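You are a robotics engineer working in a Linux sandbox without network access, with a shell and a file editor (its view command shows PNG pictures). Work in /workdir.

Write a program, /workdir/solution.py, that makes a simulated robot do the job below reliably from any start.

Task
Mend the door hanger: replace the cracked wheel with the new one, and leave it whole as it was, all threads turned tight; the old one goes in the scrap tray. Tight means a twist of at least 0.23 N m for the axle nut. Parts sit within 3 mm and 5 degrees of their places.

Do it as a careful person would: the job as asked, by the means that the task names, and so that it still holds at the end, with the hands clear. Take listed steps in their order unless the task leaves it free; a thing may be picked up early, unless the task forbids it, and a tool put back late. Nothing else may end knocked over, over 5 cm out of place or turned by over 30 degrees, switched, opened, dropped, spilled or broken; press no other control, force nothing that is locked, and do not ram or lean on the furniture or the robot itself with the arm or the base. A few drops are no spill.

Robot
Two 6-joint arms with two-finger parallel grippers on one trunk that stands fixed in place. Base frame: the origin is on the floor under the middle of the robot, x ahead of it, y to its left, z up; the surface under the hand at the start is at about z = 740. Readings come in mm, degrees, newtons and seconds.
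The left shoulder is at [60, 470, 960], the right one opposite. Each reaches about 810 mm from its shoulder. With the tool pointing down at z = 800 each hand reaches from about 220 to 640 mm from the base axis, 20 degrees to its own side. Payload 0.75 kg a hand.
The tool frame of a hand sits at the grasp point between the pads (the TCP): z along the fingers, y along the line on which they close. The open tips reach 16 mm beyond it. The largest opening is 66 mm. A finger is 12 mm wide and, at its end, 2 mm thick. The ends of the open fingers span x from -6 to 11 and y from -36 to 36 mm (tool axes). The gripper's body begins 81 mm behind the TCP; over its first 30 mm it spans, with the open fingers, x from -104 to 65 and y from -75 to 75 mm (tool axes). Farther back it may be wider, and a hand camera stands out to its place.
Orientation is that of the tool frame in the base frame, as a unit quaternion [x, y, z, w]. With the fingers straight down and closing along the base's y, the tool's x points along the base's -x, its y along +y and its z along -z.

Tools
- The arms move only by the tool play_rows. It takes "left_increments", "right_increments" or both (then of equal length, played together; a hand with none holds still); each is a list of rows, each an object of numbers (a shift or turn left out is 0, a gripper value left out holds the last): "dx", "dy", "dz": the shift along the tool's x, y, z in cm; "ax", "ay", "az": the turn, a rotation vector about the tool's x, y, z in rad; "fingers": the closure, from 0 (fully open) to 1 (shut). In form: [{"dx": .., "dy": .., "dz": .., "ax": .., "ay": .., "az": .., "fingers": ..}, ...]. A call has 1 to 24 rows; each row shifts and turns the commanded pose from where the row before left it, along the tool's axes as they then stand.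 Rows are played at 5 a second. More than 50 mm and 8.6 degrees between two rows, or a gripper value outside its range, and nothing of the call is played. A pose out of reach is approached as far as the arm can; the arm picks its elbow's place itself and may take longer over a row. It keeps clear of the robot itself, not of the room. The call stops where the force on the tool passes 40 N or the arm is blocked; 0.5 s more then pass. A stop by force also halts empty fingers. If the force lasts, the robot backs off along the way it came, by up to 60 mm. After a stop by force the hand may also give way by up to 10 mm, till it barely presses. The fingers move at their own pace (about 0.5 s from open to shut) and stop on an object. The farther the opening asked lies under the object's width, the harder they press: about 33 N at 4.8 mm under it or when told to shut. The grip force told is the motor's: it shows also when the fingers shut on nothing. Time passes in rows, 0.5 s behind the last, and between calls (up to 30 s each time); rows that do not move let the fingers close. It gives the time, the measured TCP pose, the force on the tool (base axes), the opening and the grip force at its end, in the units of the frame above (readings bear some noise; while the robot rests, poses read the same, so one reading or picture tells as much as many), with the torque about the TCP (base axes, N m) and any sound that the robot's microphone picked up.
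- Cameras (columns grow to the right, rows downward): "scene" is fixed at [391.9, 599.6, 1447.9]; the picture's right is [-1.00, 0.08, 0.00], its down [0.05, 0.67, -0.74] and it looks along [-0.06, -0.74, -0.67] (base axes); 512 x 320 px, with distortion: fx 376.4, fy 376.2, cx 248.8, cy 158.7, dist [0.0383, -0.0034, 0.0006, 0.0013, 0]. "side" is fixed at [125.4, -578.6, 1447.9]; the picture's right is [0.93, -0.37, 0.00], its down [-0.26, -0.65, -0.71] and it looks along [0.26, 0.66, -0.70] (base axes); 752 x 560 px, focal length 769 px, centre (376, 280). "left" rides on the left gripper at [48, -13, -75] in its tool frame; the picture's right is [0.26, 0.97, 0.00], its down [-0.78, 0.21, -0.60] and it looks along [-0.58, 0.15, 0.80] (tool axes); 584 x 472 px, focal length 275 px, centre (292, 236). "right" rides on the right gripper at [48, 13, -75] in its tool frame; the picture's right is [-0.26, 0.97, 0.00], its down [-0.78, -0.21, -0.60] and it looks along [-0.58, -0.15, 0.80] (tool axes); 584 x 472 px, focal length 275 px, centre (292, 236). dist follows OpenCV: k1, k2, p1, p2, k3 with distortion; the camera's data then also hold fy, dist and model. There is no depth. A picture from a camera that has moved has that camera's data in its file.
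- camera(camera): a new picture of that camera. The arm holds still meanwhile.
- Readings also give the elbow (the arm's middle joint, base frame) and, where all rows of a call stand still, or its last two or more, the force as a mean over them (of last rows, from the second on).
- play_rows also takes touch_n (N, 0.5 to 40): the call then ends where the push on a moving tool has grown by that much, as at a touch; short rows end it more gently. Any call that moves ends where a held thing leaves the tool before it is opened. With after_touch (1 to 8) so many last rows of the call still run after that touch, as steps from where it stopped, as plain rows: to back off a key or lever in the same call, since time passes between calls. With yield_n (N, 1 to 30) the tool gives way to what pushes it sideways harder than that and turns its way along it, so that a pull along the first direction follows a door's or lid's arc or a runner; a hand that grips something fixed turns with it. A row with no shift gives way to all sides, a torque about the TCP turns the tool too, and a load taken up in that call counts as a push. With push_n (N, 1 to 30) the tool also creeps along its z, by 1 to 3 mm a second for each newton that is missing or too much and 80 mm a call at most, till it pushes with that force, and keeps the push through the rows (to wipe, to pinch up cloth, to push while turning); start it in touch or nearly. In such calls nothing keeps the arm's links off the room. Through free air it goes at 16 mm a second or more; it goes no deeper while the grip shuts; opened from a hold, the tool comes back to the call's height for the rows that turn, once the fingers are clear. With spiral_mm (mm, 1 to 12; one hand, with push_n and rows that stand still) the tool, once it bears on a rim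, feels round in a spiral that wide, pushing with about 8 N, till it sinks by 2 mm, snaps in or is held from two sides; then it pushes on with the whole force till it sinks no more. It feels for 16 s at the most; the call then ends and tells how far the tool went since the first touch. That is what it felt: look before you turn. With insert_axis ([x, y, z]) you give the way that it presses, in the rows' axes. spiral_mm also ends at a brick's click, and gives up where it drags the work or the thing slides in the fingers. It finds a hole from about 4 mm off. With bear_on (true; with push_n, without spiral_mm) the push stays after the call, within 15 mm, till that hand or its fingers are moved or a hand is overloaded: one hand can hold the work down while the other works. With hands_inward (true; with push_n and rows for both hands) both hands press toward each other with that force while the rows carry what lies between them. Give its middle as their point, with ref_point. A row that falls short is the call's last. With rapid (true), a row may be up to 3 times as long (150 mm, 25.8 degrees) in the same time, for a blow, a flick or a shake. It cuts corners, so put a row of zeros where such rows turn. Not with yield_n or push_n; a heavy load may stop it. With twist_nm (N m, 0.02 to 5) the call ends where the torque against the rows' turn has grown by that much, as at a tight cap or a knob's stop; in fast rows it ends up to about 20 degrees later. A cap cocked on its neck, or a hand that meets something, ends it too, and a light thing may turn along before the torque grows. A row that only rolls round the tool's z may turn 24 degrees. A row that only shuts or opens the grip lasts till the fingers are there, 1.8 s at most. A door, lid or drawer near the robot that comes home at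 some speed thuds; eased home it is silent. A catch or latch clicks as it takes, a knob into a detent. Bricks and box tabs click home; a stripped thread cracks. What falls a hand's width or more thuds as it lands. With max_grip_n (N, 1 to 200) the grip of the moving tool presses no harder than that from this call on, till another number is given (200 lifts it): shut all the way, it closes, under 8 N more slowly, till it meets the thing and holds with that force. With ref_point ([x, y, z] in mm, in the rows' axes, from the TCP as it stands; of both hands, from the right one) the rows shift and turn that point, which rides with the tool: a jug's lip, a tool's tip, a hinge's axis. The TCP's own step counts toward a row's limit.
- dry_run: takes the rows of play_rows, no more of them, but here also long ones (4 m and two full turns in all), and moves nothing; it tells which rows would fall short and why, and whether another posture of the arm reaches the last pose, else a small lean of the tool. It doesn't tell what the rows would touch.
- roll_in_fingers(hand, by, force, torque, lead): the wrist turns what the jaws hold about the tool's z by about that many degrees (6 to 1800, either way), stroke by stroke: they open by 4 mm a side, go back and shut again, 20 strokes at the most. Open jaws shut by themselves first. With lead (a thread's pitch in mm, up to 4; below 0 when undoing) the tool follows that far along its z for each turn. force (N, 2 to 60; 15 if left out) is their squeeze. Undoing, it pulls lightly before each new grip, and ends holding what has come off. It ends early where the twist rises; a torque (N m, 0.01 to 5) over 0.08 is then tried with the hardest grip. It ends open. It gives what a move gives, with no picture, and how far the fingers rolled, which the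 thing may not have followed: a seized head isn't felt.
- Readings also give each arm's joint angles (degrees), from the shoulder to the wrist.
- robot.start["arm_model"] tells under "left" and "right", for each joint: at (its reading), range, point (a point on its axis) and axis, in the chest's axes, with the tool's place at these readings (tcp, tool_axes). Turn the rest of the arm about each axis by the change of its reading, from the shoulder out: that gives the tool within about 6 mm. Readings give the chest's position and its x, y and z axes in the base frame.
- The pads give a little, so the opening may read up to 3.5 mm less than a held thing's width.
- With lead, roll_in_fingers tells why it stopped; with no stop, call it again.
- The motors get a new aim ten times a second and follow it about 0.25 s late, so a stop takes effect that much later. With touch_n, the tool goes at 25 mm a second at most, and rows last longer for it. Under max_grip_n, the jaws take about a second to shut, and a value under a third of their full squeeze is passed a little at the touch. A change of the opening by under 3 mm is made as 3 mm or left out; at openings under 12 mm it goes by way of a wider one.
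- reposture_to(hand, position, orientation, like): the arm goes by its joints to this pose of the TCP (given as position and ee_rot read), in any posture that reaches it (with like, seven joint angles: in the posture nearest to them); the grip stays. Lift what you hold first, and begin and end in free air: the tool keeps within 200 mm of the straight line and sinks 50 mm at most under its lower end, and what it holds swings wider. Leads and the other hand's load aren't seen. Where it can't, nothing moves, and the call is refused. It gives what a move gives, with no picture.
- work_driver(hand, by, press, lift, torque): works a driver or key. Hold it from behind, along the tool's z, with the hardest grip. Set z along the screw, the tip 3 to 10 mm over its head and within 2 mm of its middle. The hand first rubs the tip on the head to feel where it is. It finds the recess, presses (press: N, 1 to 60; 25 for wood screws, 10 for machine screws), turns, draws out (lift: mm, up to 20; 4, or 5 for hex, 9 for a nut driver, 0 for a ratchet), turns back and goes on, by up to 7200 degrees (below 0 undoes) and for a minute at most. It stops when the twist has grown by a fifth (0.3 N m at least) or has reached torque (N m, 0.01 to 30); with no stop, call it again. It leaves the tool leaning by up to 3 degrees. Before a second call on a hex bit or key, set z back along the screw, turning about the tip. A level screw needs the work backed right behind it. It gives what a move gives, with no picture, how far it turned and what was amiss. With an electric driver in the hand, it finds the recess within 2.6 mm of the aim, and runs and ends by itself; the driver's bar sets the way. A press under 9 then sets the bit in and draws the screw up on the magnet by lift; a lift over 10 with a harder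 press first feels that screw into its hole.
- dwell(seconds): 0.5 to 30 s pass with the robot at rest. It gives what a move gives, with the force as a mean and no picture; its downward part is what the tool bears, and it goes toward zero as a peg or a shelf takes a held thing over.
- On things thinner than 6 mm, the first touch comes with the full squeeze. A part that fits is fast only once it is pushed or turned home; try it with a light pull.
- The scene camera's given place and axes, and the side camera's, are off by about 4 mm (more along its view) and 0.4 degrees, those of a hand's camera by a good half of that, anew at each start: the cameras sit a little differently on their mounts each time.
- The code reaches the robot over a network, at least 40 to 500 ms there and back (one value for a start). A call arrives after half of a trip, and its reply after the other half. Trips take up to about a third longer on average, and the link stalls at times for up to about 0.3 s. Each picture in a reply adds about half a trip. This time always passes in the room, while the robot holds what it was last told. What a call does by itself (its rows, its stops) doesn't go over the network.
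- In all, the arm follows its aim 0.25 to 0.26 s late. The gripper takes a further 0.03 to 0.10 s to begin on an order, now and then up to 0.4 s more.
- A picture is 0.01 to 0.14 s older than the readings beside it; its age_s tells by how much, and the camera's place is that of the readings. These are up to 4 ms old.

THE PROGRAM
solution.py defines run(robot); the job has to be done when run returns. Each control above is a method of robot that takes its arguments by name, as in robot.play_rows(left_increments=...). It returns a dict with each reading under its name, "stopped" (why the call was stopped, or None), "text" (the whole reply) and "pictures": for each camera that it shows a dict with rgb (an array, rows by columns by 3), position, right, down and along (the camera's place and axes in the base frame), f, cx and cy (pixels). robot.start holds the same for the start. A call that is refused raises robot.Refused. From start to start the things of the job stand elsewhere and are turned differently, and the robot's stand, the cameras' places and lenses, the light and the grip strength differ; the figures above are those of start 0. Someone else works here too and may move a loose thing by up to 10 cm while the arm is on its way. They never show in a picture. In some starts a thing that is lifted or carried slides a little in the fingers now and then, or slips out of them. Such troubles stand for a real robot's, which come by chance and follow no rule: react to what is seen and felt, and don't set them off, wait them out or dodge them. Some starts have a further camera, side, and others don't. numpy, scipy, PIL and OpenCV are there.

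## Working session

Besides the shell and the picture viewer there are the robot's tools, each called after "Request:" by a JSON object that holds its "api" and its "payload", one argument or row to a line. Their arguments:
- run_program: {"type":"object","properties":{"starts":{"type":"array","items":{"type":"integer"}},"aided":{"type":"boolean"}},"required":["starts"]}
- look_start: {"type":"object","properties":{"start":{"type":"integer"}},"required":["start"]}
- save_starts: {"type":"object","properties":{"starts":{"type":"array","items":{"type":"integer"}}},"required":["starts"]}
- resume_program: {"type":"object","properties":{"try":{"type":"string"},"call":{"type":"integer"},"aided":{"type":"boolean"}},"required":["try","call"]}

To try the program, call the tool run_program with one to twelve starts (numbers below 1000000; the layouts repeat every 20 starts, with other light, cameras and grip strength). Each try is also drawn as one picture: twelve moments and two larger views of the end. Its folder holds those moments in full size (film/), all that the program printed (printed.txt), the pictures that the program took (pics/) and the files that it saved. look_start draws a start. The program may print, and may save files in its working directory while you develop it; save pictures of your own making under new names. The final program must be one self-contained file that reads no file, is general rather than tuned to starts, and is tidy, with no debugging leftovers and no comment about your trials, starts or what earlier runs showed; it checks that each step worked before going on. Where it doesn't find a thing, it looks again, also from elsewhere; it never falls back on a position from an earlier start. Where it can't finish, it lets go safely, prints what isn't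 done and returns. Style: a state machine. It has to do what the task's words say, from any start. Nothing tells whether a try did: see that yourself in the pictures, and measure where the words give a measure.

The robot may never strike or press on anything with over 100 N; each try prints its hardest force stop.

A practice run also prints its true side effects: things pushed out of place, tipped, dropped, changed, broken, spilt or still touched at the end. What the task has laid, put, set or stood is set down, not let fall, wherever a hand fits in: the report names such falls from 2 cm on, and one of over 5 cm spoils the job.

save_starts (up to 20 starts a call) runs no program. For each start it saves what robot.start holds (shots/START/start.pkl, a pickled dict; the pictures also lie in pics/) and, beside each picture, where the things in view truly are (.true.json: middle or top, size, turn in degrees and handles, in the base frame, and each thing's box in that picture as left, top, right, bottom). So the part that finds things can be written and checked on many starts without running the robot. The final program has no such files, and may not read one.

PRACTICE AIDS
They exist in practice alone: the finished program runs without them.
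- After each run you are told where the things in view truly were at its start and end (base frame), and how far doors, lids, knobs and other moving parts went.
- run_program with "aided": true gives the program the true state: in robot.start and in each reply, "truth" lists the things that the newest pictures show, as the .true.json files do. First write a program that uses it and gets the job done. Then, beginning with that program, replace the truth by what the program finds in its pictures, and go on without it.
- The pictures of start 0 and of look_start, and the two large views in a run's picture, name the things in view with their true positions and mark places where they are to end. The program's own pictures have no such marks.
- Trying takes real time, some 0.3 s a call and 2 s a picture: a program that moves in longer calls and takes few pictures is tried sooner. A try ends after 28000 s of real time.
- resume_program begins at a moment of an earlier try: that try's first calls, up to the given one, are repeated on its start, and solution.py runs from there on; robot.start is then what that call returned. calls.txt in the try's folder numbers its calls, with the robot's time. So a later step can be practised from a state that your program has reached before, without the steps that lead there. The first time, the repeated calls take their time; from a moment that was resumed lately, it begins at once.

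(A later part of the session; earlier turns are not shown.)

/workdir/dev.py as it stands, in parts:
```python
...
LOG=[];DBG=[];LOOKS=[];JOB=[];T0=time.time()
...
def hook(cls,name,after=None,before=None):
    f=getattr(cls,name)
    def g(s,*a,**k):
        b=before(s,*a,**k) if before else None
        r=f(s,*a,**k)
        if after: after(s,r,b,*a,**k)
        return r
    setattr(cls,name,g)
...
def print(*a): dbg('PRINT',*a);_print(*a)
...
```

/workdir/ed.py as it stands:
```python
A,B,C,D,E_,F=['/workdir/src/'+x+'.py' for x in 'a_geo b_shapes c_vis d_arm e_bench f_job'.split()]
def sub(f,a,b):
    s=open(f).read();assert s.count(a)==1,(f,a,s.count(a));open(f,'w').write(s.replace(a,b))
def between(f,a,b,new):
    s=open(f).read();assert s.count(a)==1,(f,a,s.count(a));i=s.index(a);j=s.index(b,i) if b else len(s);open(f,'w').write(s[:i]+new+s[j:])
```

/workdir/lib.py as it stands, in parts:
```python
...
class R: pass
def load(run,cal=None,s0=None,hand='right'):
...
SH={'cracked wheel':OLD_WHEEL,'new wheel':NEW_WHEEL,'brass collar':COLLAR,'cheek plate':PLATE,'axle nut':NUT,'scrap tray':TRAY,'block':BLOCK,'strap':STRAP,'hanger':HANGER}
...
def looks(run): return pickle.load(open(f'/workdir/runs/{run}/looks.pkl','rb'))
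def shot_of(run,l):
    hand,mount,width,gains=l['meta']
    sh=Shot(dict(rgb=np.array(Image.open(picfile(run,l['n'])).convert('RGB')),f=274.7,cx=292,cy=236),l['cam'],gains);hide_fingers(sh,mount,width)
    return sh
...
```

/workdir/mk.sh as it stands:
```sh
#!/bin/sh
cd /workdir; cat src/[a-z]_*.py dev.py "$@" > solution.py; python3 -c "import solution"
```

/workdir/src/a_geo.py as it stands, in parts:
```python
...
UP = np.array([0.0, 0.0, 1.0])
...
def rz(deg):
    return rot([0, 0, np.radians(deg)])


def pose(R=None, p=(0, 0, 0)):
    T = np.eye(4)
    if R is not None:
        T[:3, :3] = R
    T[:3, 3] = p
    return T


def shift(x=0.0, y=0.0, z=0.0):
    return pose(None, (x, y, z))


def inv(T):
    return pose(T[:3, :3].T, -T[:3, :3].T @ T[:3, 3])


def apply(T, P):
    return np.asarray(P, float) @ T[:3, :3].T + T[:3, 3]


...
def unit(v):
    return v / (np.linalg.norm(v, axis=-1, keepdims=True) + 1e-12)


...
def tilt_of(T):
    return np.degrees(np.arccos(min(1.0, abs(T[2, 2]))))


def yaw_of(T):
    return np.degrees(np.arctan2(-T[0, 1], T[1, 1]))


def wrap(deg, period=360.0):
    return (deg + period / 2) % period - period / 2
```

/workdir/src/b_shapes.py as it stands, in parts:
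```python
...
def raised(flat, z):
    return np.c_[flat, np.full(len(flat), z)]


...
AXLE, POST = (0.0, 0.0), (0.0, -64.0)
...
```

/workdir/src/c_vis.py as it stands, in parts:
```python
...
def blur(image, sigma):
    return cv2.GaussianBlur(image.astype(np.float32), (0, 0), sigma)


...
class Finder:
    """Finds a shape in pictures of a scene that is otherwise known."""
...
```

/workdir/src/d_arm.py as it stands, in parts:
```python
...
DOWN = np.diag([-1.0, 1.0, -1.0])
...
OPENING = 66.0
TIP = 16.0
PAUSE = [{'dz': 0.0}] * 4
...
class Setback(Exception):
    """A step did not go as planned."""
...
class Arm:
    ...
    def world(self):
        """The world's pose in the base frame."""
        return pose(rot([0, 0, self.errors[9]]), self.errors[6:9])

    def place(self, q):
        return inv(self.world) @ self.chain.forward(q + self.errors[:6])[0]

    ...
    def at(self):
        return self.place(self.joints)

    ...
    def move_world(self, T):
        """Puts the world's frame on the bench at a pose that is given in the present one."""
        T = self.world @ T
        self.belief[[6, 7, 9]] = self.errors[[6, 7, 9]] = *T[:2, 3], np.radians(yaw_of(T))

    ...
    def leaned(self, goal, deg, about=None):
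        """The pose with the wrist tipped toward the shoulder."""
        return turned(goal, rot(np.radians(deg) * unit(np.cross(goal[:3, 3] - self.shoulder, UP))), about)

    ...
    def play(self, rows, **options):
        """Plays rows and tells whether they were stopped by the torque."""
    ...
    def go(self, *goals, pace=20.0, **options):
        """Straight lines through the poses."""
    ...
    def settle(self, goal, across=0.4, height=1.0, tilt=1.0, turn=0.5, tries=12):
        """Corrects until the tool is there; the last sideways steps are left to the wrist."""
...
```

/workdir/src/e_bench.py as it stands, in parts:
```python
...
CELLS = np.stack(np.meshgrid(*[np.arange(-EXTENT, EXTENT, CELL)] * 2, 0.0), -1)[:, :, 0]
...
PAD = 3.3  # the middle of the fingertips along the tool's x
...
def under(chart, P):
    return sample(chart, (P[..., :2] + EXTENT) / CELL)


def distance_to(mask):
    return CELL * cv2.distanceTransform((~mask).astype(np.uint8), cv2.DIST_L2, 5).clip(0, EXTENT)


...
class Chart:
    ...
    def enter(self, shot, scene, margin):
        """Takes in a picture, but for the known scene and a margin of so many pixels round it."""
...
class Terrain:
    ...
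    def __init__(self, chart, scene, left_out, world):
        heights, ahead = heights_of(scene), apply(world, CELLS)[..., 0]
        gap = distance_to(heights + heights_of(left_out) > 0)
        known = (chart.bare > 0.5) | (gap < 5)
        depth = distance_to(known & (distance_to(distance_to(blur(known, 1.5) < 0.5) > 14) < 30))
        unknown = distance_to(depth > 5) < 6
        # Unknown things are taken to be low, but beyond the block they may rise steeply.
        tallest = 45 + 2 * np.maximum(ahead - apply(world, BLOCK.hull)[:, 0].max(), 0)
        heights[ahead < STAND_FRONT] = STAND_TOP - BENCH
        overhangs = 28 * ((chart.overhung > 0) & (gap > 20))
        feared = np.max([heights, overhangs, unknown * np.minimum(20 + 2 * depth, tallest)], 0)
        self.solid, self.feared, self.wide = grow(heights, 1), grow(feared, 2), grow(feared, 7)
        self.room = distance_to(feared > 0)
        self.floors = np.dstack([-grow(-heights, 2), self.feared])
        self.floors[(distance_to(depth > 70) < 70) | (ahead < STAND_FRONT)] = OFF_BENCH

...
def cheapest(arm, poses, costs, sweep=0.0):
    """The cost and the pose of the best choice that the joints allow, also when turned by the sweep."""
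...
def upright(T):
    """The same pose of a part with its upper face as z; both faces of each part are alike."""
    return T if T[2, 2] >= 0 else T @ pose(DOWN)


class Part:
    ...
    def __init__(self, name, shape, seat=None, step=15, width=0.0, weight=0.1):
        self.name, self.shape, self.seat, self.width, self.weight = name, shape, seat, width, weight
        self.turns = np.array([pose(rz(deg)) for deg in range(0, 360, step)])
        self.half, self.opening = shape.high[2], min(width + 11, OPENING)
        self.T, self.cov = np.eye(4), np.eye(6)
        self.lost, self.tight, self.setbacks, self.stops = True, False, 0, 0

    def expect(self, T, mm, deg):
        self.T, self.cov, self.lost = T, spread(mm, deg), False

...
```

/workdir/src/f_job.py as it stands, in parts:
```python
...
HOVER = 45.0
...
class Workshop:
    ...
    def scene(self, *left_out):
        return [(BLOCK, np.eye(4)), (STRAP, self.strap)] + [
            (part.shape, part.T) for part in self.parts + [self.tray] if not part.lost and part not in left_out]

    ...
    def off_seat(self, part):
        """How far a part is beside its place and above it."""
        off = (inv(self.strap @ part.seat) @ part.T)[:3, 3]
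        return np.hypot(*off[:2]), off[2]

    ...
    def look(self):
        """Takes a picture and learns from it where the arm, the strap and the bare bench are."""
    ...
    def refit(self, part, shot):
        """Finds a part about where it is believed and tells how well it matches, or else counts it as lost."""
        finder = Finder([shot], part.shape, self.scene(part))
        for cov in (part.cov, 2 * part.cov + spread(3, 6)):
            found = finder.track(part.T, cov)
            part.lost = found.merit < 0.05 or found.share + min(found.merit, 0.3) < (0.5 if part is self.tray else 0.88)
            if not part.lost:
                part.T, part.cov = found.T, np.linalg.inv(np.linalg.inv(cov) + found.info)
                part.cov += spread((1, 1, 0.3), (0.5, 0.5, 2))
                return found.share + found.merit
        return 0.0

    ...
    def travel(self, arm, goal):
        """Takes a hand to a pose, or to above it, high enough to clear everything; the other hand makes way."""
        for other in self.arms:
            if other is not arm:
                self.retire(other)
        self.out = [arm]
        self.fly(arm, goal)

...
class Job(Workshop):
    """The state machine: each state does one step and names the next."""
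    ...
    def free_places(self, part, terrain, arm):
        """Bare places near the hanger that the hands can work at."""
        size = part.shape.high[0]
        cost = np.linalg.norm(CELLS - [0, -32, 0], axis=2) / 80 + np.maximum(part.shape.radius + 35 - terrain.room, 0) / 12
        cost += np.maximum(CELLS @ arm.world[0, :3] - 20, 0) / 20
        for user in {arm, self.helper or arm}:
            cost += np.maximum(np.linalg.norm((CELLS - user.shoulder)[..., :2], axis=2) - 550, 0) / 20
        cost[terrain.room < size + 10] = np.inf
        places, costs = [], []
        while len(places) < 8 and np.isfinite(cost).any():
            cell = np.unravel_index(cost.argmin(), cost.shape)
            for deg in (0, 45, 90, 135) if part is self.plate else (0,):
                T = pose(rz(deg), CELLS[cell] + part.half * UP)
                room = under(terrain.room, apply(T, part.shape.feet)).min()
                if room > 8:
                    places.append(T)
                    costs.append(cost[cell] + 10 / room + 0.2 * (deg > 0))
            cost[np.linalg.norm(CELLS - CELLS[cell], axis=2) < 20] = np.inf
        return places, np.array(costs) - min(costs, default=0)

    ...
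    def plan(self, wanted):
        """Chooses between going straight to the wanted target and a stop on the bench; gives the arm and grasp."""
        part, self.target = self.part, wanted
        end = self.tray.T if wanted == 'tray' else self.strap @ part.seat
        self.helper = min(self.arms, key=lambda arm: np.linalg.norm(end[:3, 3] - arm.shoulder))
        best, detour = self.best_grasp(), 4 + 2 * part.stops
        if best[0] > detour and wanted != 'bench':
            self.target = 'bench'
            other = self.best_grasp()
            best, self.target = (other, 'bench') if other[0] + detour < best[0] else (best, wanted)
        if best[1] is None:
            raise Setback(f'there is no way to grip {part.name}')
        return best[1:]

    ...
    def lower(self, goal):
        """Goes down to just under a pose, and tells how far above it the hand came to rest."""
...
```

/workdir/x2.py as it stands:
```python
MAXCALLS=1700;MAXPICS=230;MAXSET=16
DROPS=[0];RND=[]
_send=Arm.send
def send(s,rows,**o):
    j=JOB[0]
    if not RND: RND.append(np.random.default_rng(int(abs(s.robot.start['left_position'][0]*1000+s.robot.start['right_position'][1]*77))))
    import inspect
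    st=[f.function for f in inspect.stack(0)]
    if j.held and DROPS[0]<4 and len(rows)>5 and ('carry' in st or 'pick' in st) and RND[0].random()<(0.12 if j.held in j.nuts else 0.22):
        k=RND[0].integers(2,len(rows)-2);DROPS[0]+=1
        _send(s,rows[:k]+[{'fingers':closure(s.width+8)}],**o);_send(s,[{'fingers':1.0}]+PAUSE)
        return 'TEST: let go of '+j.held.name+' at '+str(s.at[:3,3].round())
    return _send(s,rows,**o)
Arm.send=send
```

View /workdir/v/m.png

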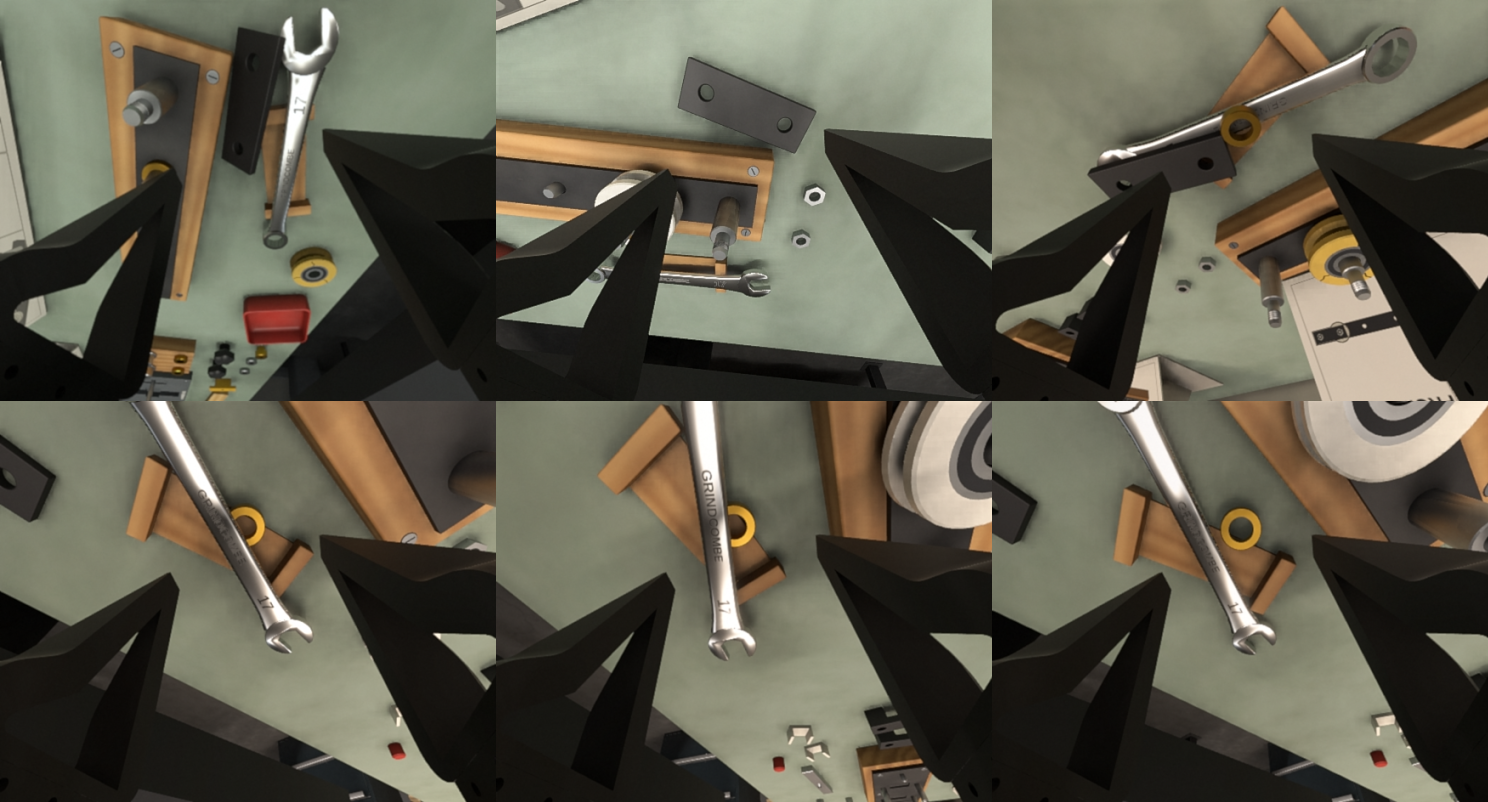

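```bash
cd /workdir && python3 - <<'E'
import pickle,numpy as np
L=pickle.load(open('/workdir/runs/029_start13/log.pkl','rb'))
for i in range(536,542):
    n,k,r=L[i];print(i,[{a:round(b,3) for a,b in x.items()} for x in k['left_increments'][:1]],r['left_position'],r['left_wrist_force'],r['left_joint angles'])
E
python3 - <<'E'
from ed import *
sub(E_,"self.lost, self.tight, self.setbacks, self.stops = True, False, 0, 0","self.lost, self.half_hidden, self.tight, self.setbacks, self.stops = True, False, False, 0, 0")
sub(E_,'''        self.room = distance_to(feared > 0)
''','''        self.room, self.clutter = distance_to(feared > 0), blur(feared > heights, 10)
''')
sub(F,'''            part.lost = found.merit < 0.05 or found.share + min(found.merit, 0.3) < (0.5 if part is self.tray else 0.88)
''','''            part.lost = found.merit < 0.05 or found.share + min(found.merit, 0.3) < enough
''')
sub(F,'''        finder = Finder([shot], part.shape, self.scene(part))
''','''        finder = Finder([shot], part.shape, self.scene(part))
        enough = 0.5 if part is self.tray else 0.7 if part.half_hidden else 0.88
''')
sub(F,'''        size = part.shape.high[0]
        cost = np.linalg.norm(CELLS - [0, -32, 0], axis=2) / 80 + np.maximum(part.shape.radius + 35 - terrain.room, 0) / 12
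''','''        size, ways = part.shape.high[0], CELLS - part.seat[:3, 3] * [1, 1, 0]
        cost = np.linalg.norm(ways, axis=2) / 80 + np.maximum(part.shape.radius + 35 - terrain.room, 0) / 12
        cost += 4 * np.max([under(terrain.clutter, CELLS - share * ways) for share in np.linspace(0, 0.8, 7)], 0)
''')
sub(F,'''        """Bare places near the hanger that the hands can work at."""''','''        """Bare places near the hanger that the hands can work at, with few things on the way there."""')
sub(F,'''                if match > (1.45 if part.shape.radius < 20 and self.off_seat(part)[0] > 4 else 0):''','''                if match > (1.45 if part.shape.radius < 20 and not self.on_stud(part) else 0):''')
sub(F,'''        if match:
            part.expect(T, 2, 4)
''','''        if match:
            part.expect(T, 2, 4)
            part.half_hidden = True
''')
sub(F,"self.held, self.arm.load = part, part.weight","self.held, self.arm.load, part.half_hidden = part, part.weight, False")
sub(F,'''    def threaded(self, part):''','''    def on_stud(self, part):
        """Whether a stud runs through one of a part's bores."""
        bores = apply(inv(self.strap) @ part.T, part.bores)
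        return any(np.hypot(*bore[:2] - stud) < 5 and bore[2] > 44 - 8 * (stud is POST)
                   for bore in bores for stud in (AXLE, POST))

    def threaded(self, part):''')
sub(E_,'''        self.T, self.cov = np.eye(4), np.eye(6)
''','''        self.bores = raised(shape.solids[0].bores[:, :2], 0)
        self.T, self.cov = np.eye(4), np.eye(6)
''')
sub(F,"* (self.off_seat(part)[0] < 10))","* self.on_stud(part))")
sub(F,'''        if best[1] is None:
            raise Setback(f'there is no way to grip {part.name}')
        return best[1:]
''','''        return best[1:]

    def best_drag(self):
        """The cost, arm, pose and way for drawing the part to where there is more room round it."""
        part, terrain, choices = self.part, self.terrain(self.part), []
        feet, shares = apply(part.T, part.shape.feet), np.linspace(0, 1, 6)
        spots = apply(upright(part.T), part.bores + part.half * UP) if tilt_of(part.T) < 60 else feet[[feet[:, 2].argmax()]]

        def hindrance(way):
            passing, there = feet + shares[:, None, None] * way, feet + way
            return (np.clip(under(terrain.solid, passing) - feet[:, 2] - 2, 0, 10).mean() * 8
                    + np.clip(under(terrain.feared, passing) - feet[:, 2] - 2, 0, 10).mean() * 2
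                    + np.clip(under(terrain.wide, there) - feet[:, 2].max(), 0, 10).mean()
                    - min(under(terrain.room, there).min(), 30) / 15
                    + (np.linalg.norm(way) + way @ self.arm.world[0, :3] / 2) / 80)

        ways = sorted((rz(deg) @ [mm, 0, 0] for deg in range(0, 360, 10) for mm in (25, 50, 90)), key=hindrance)
        for way, spot, arm in product(ways[2 * part.setbacks:][:8], spots, self.arms):
            poses = arm.pointing_at(spot, TIP) @ shift(-PAD)
            costs = np.max([terrain.costs(arm, shift(*share * way) @ poses, 0, 15) for share in shares], 0)
            costs += hindrance(way) - (spot - part.T[:3, 3]) @ unit(way) / 30
            choices.append((*cheapest(arm, poses, costs), arm, way))
        return min(choices, key=lambda choice: choice[0])
''')
sub(F,'"""The cost, arm, pose and way for','"""The cost, pose, arm and way for')
sub(D,'''    def within_reach(self''','''    def pointing_at(self, target, distance):
        """Poses of every turn and of many leans that point the hand at a place."""
        return np.array([self.leaned(pose(rz(yaw) @ DOWN, target), lean) for lean, yaw in STANCES]) @ shift(z=-distance)

    def within_reach(self''')
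sub(D,"PAUSE = [","STANCES = np.array(list(product(range(0, 55, 6), range(0, 360, 20))))\nPAUSE = [")
between(F,'''            yaws, leans = (x.ravel()''','''        _, goal, arm = min(''','''            poses = arm.pointing_at(target, distance)
            costs = terrain.costs(arm, poses, OPENING) + 2 * (arm is not self.arm)
            costs += 0 if yaw is None else np.abs(wrap(STANCES[:, 1] - yaw)) / 30
            choices.append((*cheapest(arm, poses, costs), arm))
''')
sub(F,'''        for _ in range(3):
            self.travel(arm, shift(z=HOVER) @ grasp)
''','''        for _ in range(3):
            if arm is None:
                return 'drag'
            self.travel(arm, shift(z=HOVER) @ grasp)
''')
sub(F,'''    def close_on(self''','''    def drag(self):
        """Draws a part that can't be gripped into the open, with the shut fingertips pressed into its bore."""
        part, (_, press, arm, way) = self.part, self.best_drag()
        if press is None:
            raise Setback(f'there is no way to get at {part.name}')
        self.travel(arm, shift(z=HOVER) @ press)
        before = part.T[:3, 3]
        if not self.refit(part, self.look()):
            return 'choose'
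        press = shift(*part.T[:3, 3] - before) @ press
        part.lost, part.setbacks, self.fresh = True, part.setbacks + 1, []
        arm.go(shift(z=arm.at[2, 3] - press[2, 3]) @ press, width=0)
        arm.go(shift(z=8) @ press)
        arm.settle(shift(z=8) @ press, across=1, height=3, turn=5)
        self.lower(press)
        arm.go(shift(*way - 2 * UP) @ press, pace=6, push=6)
        part.T = shift(*way) @ part.T
        return 'choose'

    def close_on(self''')
sub(F,'''        if self.part in self.parts and self.part.setbacks % 4 == 0 and self.off_seat(self.part)[0] > 10:
            self.part.lost, self.fresh = True, []
''','''        if self.part in self.parts and self.part.setbacks % 3 == 0 and not (self.part.lost or self.on_stud(self.part)):
            return 'drag'
''')
E
cat > t24.py <<'E'
from lib import *
import time
def job_of(run,upto=None):
    r=R();r.start=pickle.load(open(f'/workdir/runs/{run}/log.pkl','rb'))[0][2];j=Job(r)
    A=[t['centre'] for t in r.start['truth'] if t['name']=='cracked wheel'][0]
    for a in j.arms: a.move_world(shift(A[0],A[1]))
    done=set();LL=looks(run)[:upto]
    for l in LL:
        for x in l['shots'] if l['shape']!='hanger' else []:
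            if x['n'] in done: continue
            done.add(x['n']);j.chart.enter(shot_of(run,x),[(SH[n],T) for n,T in l['scene']]+[(SH[l['shape']],l['T'])]*(l['kind']=='track'),14 if x['meta'][2]<60 else 2)
    l=LL[-1];free=j.parts+[j.tray]
    for n,T in l['scene'][2:]+[(l['shape'],l['T'])]:
        p=next(p for p in free if p.shape is SH[n]);free.remove(p);p.expect(T,1,1);j.part=p
    j.arm=j.arms[0];return j
if __name__=='__main__':
  for run in sys.argv[1:]:
    j=job_of(run);t=time.time();c,p,a,w=j.best_drag();print(j.part.name,j.part.T[:3,3],c,p[:3,3],tilt_of(p),yaw_of(p),a.hand,w,time.time()-t)
E
python3 t24.py 029_start1 029_start3
```

```text
536 [{'dx': -0.987, 'dy': -0.094, 'dz': -2.118, 'ax': 0.028, 'ay': -0.031, 'az': -0.006}] [466.3, -8.8, 856.6] [3.5, -4.8, 3.8] [56.6, 54.5, 0.0, 45.3, -24.3, 66.9, 66.6]
537 [{'dx': -0.725, 'dy': -0.214, 'dz': -1.292, 'ax': 0.017, 'ay': -0.005, 'az': -0.008}] [465.4, -8.9, 860.0] [-7.0, 11.6, -0.5] [56.6, 54.5, 0.0, 44.5, -23.8, 67.9, 66.1]
538 [{'dx': 0.43, 'dy': 0.146, 'dz': 0.448, 'ax': -0.004, 'ay': -0.0, 'az': 0.007}] [463.7, -6.4, 851.3] [11.4, -15.0, 1.9] [56.6, 54.5, 0.0, 46.1, -24.0, 66.9, 66.3]
539 [{'dx': -0.272, 'dy': -0.302, 'dz': -0.147, 'ax': 0.004, 'ay': -0.007, 'az': -0.007}] [464.3, -7.0, 852.2] [0.9, -1.3, -1.2] [56.7, 54.5, 0.0, 46.1, -24.4, 66.7, 66.7]
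540 [{'dx': 0.035, 'dy': 0.065, 'dz': 0.349, 'ax': -0.006, 'ay': 0.008, 'az': 0.001}] [463.8, -8.8, 852.7] [4.1, -5.8, 0.2] [56.8, 54.4, 0.0, 46.1, -24.4, 66.4, 66.5]
541 [{'dz': 0.0}] [463.8, -8.7, 852.6] [2.5, -5.1, 1.0] [56.8, 54.4, 0.0, 46.1, -24.3, 66.4, 66.5]  File "<stdin>", line 110
    ''')
    ^
SyntaxError: unterminated triple-quoted string literal (detected at line 110)
Traceback (most recent call last):
  File "/workdir/t24.py", line 18, in <module>
    j=job_of(run);t=time.time();c,p,a,w=j.best_drag();print(j.part.name,j.part.T[:3,3],c,p[:3,3],tilt_of(p),yaw_of(p),a.hand,w,time.time()-t)
                                        ^^^^^^^^^^^
AttributeError: 'Job' object has no attribute 'best_drag'. Did you mean: 'best_grasp'?
```

```bash
cd /workdir && python3 - <<'E'
from ed import *
sub(E_,"self.lost, self.tight, self.setbacks, self.stops = True, False, 0, 0","self.lost, self.half_hidden, self.tight, self.setbacks, self.stops = True, False, False, 0, 0")
sub(E_,'''        self.room = distance_to(feared > 0)
''','''        self.room, self.clutter = distance_to(feared > 0), blur(feared > heights, 10)
''')
sub(F,'''            part.lost = found.merit < 0.05 or found.share + min(found.merit, 0.3) < (0.5 if part is self.tray else 0.88)
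''','''            part.lost = found.merit < 0.05 or found.share + min(found.merit, 0.3) < enough
''')
sub(F,'''        finder = Finder([shot], part.shape, self.scene(part))
''','''        finder = Finder([shot], part.shape, self.scene(part))
        enough = 0.5 if part is self.tray else 0.7 if part.half_hidden else 0.88
''')
sub(F,'''        size = part.shape.high[0]
        cost = np.linalg.norm(CELLS - [0, -32, 0], axis=2) / 80 + np.maximum(part.shape.radius + 35 - terrain.room, 0) / 12
''','''        size, ways = part.shape.high[0], CELLS - part.seat[:3, 3] * [1, 1, 0]
        cost = np.linalg.norm(ways, axis=2) / 80 + np.maximum(part.shape.radius + 35 - terrain.room, 0) / 12
        cost += 4 * np.max([under(terrain.clutter, CELLS - share * ways) for share in np.linspace(0, 0.8, 7)], 0)
''')
sub(F,"that the hands can work at.","that the hands can work at, with few things on the way there.")
sub(F,"and self.off_seat(part)[0] > 4 else 0):","and not self.on_stud(part) else 0):")
sub(F,'''        if match:
            part.expect(T, 2, 4)
''','''        if match:
            part.expect(T, 2, 4)
            part.half_hidden = True
''')
sub(F,"self.held, self.arm.load = part, part.weight","self.held, self.arm.load, part.half_hidden = part, part.weight, False")
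sub(F,'''    def threaded(self, part):''','''    def on_stud(self, part):
        """Whether the free length of a stud runs through one of a part's bores."""
        return any(np.hypot(*bore[:2] - stud) < 5 and bore[2] > foot
                   for bore in apply(inv(self.strap) @ part.T, part.bores) for stud, foot in ((AXLE, 43), (POST, 35)))

    def threaded(self, part):''')
sub(E_,'''        self.T, self.cov = np.eye(4), np.eye(6)
''','''        self.bores = raised(shape.solids[0].bores[:, :2], 0)
        self.T, self.cov = np.eye(4), np.eye(6)
''')
sub(F,"* (self.off_seat(part)[0] < 10))","* self.on_stud(part))")
sub(F,'''        if best[1] is None:
            raise Setback(f'there is no way to grip {part.name}')
        return best[1:]
''','''        return best[1:]

    def best_drag(self):
        """The cost, pose, arm and way for drawing the part to where there is more room round it."""
        part, terrain, choices = self.part, self.terrain(self.part), []
        feet, shares = apply(part.T, part.shape.feet), np.linspace(0, 1, 6)
        spots = apply(upright(part.T), part.bores + part.half * UP) if tilt_of(part.T) < 60 else feet[[feet[:, 2].argmax()]]

        def hindrance(way):
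            passing, there = feet + shares[:, None, None] * way, feet + way
            return (np.clip(under(terrain.solid, passing) - feet[:, 2] - 2, 0, 10).mean() * 8
                    + np.clip(under(terrain.feared, passing) - feet[:, 2] - 2, 0, 10).mean() * 2
                    + np.clip(under(terrain.wide, there) - feet[:, 2].max(), 0, 10).mean()
                    - min(under(terrain.room, there).min(), 30) / 15
                    + (np.linalg.norm(way) + way @ self.arm.world[0, :3] / 2) / 80)

        ways = sorted((rz(deg) @ [mm, 0, 0] for deg in range(0, 360, 10) for mm in (25, 50, 90)), key=hindrance)
        for way, spot, arm in product(ways[part.setbacks:][:8], spots, self.arms):
            poses = arm.pointing_at(spot, TIP) @ shift(-PAD)
            costs = np.max([terrain.costs(arm, shift(*share * way) @ poses, 0, 15) for share in shares], 0)
            costs += hindrance(way) - (spot - part.T[:3, 3]) @ unit(way) / 30
            choices.append((*cheapest(arm, poses, costs), arm, way))
        return min(choices, key=lambda choice: choice[0])
''')
sub(D,'''    def within_reach(self''','''    def pointing_at(self, target, distance):
        """Poses of every turn and of many leans that point the hand at a place."""
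        return np.array([self.leaned(pose(rz(yaw) @ DOWN, target), lean) for lean, yaw in STANCES]) @ shift(z=-distance)

    def within_reach(self''')
sub(D,"PAUSE = [","STANCES = np.array(list(product(range(0, 55, 6), range(0, 360, 20))))\nPAUSE = [")
between(F,'''            yaws, leans = (x.ravel()''','''        _, goal, arm = min(''','''            poses = arm.pointing_at(target, distance)
            costs = terrain.costs(arm, poses, OPENING) + 2 * (arm is not self.arm)
            costs += 0 if yaw is None else np.abs(wrap(STANCES[:, 1] - yaw)) / 30
            choices.append((*cheapest(arm, poses, costs), arm))
''')
sub(F,'''        for _ in range(3):
            self.travel(arm, shift(z=HOVER) @ grasp)
''','''        for _ in range(3):
            if arm is None:
                return 'drag'
            self.travel(arm, shift(z=HOVER) @ grasp)
''')
sub(F,'''    def close_on(self''','''    def drag(self):
        """Draws a part that can't be gripped into the open, with the shut fingertips pressed into its bore."""
        part, (_, press, arm, way) = self.part, self.best_drag()
        if press is None:
            raise Setback(f'there is no way to get at {part.name}')
        self.travel(arm, shift(z=HOVER) @ press)
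        before = part.T[:3, 3]
        if not self.refit(part, self.look()):
            return 'choose'
        press = shift(*part.T[:3, 3] - before) @ press
        part.lost, part.setbacks, self.fresh = True, part.setbacks + 1, []
        arm.go(shift(z=arm.at[2, 3] - press[2, 3]) @ press, width=0)
        arm.go(shift(z=8) @ press)
        arm.settle(shift(z=8) @ press, across=1, height=3, turn=5)
        self.lower(press)
        arm.go(shift(*way - 2 * UP) @ press, pace=6, push=6)
        part.T = shift(*way) @ part.T
        return 'choose'

    def close_on(self''')
sub(F,'''        if self.part in self.parts and self.part.setbacks % 4 == 0 and self.off_seat(self.part)[0] > 10:
            self.part.lost, self.fresh = True, []
''','''        if self.part in self.parts and self.part.setbacks % 3 == 0 and not (self.part.lost or self.on_stud(self.part)):
            return 'drag'
''')
E
python3 t24.py 029_start1 029_start3
```

```text
the cheek plate [ 70.17 -69.54   4.54] -1.9482554000757961 [  63.44 -101.34   24.22] 6.000000000000086 0.14688519260149527 right [  8.68 -49.24   0.  ] 0.8568482398986816
the cheek plate [-58.61 -61.33  13.82] 1.6272879310433068 [-50.26 -93.03  32.65] 0.0 -0.0 right [ -0. -50.   0.] 1.1814019680023193
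```

```bash
cd /workdir && cat >> dev.py <<'E'
import zlib,copy
SNAPS={}
def _snap(s):
    r,f=s.robot,s.fresh;st=s.arms[0].state;pics=st.pop('pictures',None)
    s.robot=None;s.fresh=[]
    for a in s.arms: a.robot=None
    d={k:v for k,v in s.__dict__.items() if k in('strap','surveyed','rounds')}
    d['parts']=[{k:v for k,v in p.__dict__.items() if k!='shape'} for p in s.parts+[s.tray]]
    d['arms']=[{k:v for k,v in a.__dict__.items() if k not in('robot','chain','state')} for a in s.arms]
    d['chart']=[s.chart.bare.astype(np.float16),s.chart.overhung.astype(np.float16)];d['arm']=s.arms.index(s.arm)
    SNAPS[len(LOG)-1]=zlib.compress(pickle.dumps(d),1)
    s.robot,s.fresh=r,f
    for a in s.arms: a.robot=r
    pickle.dump(SNAPS,open('snaps.pkl','wb'))
hook(Job,'choose',before=_snap)
def resume_from(run,call):
    def survey(s):
        d=pickle.loads(zlib.decompress(pickle.load(open(f'/workdir/runs/{run}/snaps.pkl','rb'))[call]))
        for p,x in zip(s.parts+[s.tray],d.pop('parts')): p.__dict__.update(x)
        for a,x in zip(s.arms,d.pop('arms')): a.__dict__.update(x)
        s.chart.bare,s.chart.overhung=[x.astype(np.float32) for x in d.pop('chart')];s.arm=s.arms[d.pop('arm')];s.out=[s.arm];s.__dict__.update(d)
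        s.arm.play(PAUSE)
        return 'choose'
    Job.survey=survey
    first=pickle.load(open(f'/workdir/runs/{run}/log.pkl','rb'))[0][2];_init=Job.__init__
    def init(s,robot): robot.start={**first,**robot.start};_init(s,robot)
    Job.__init__=init
E
python3 - <<'E'
from ed import *
sub('x2.py',"('carry' in st or 'pick' in st) and RND[0].random()<(0.12 if j.held in j.nuts else 0.22)","'carry' in st and len(rows)>8 and RND[0].random()<(0.25 if j.held in j.nuts else 0.5 if j.held is j.plate else 0.3)")
sub('x2.py',"integers(2,len(rows)-2)","integers(1,len(rows)-5)")
sub('x2.py',"MAXPICS=230","MAXPICS=170")
E
./mk.sh x2.py
```

```text
(no output)
```

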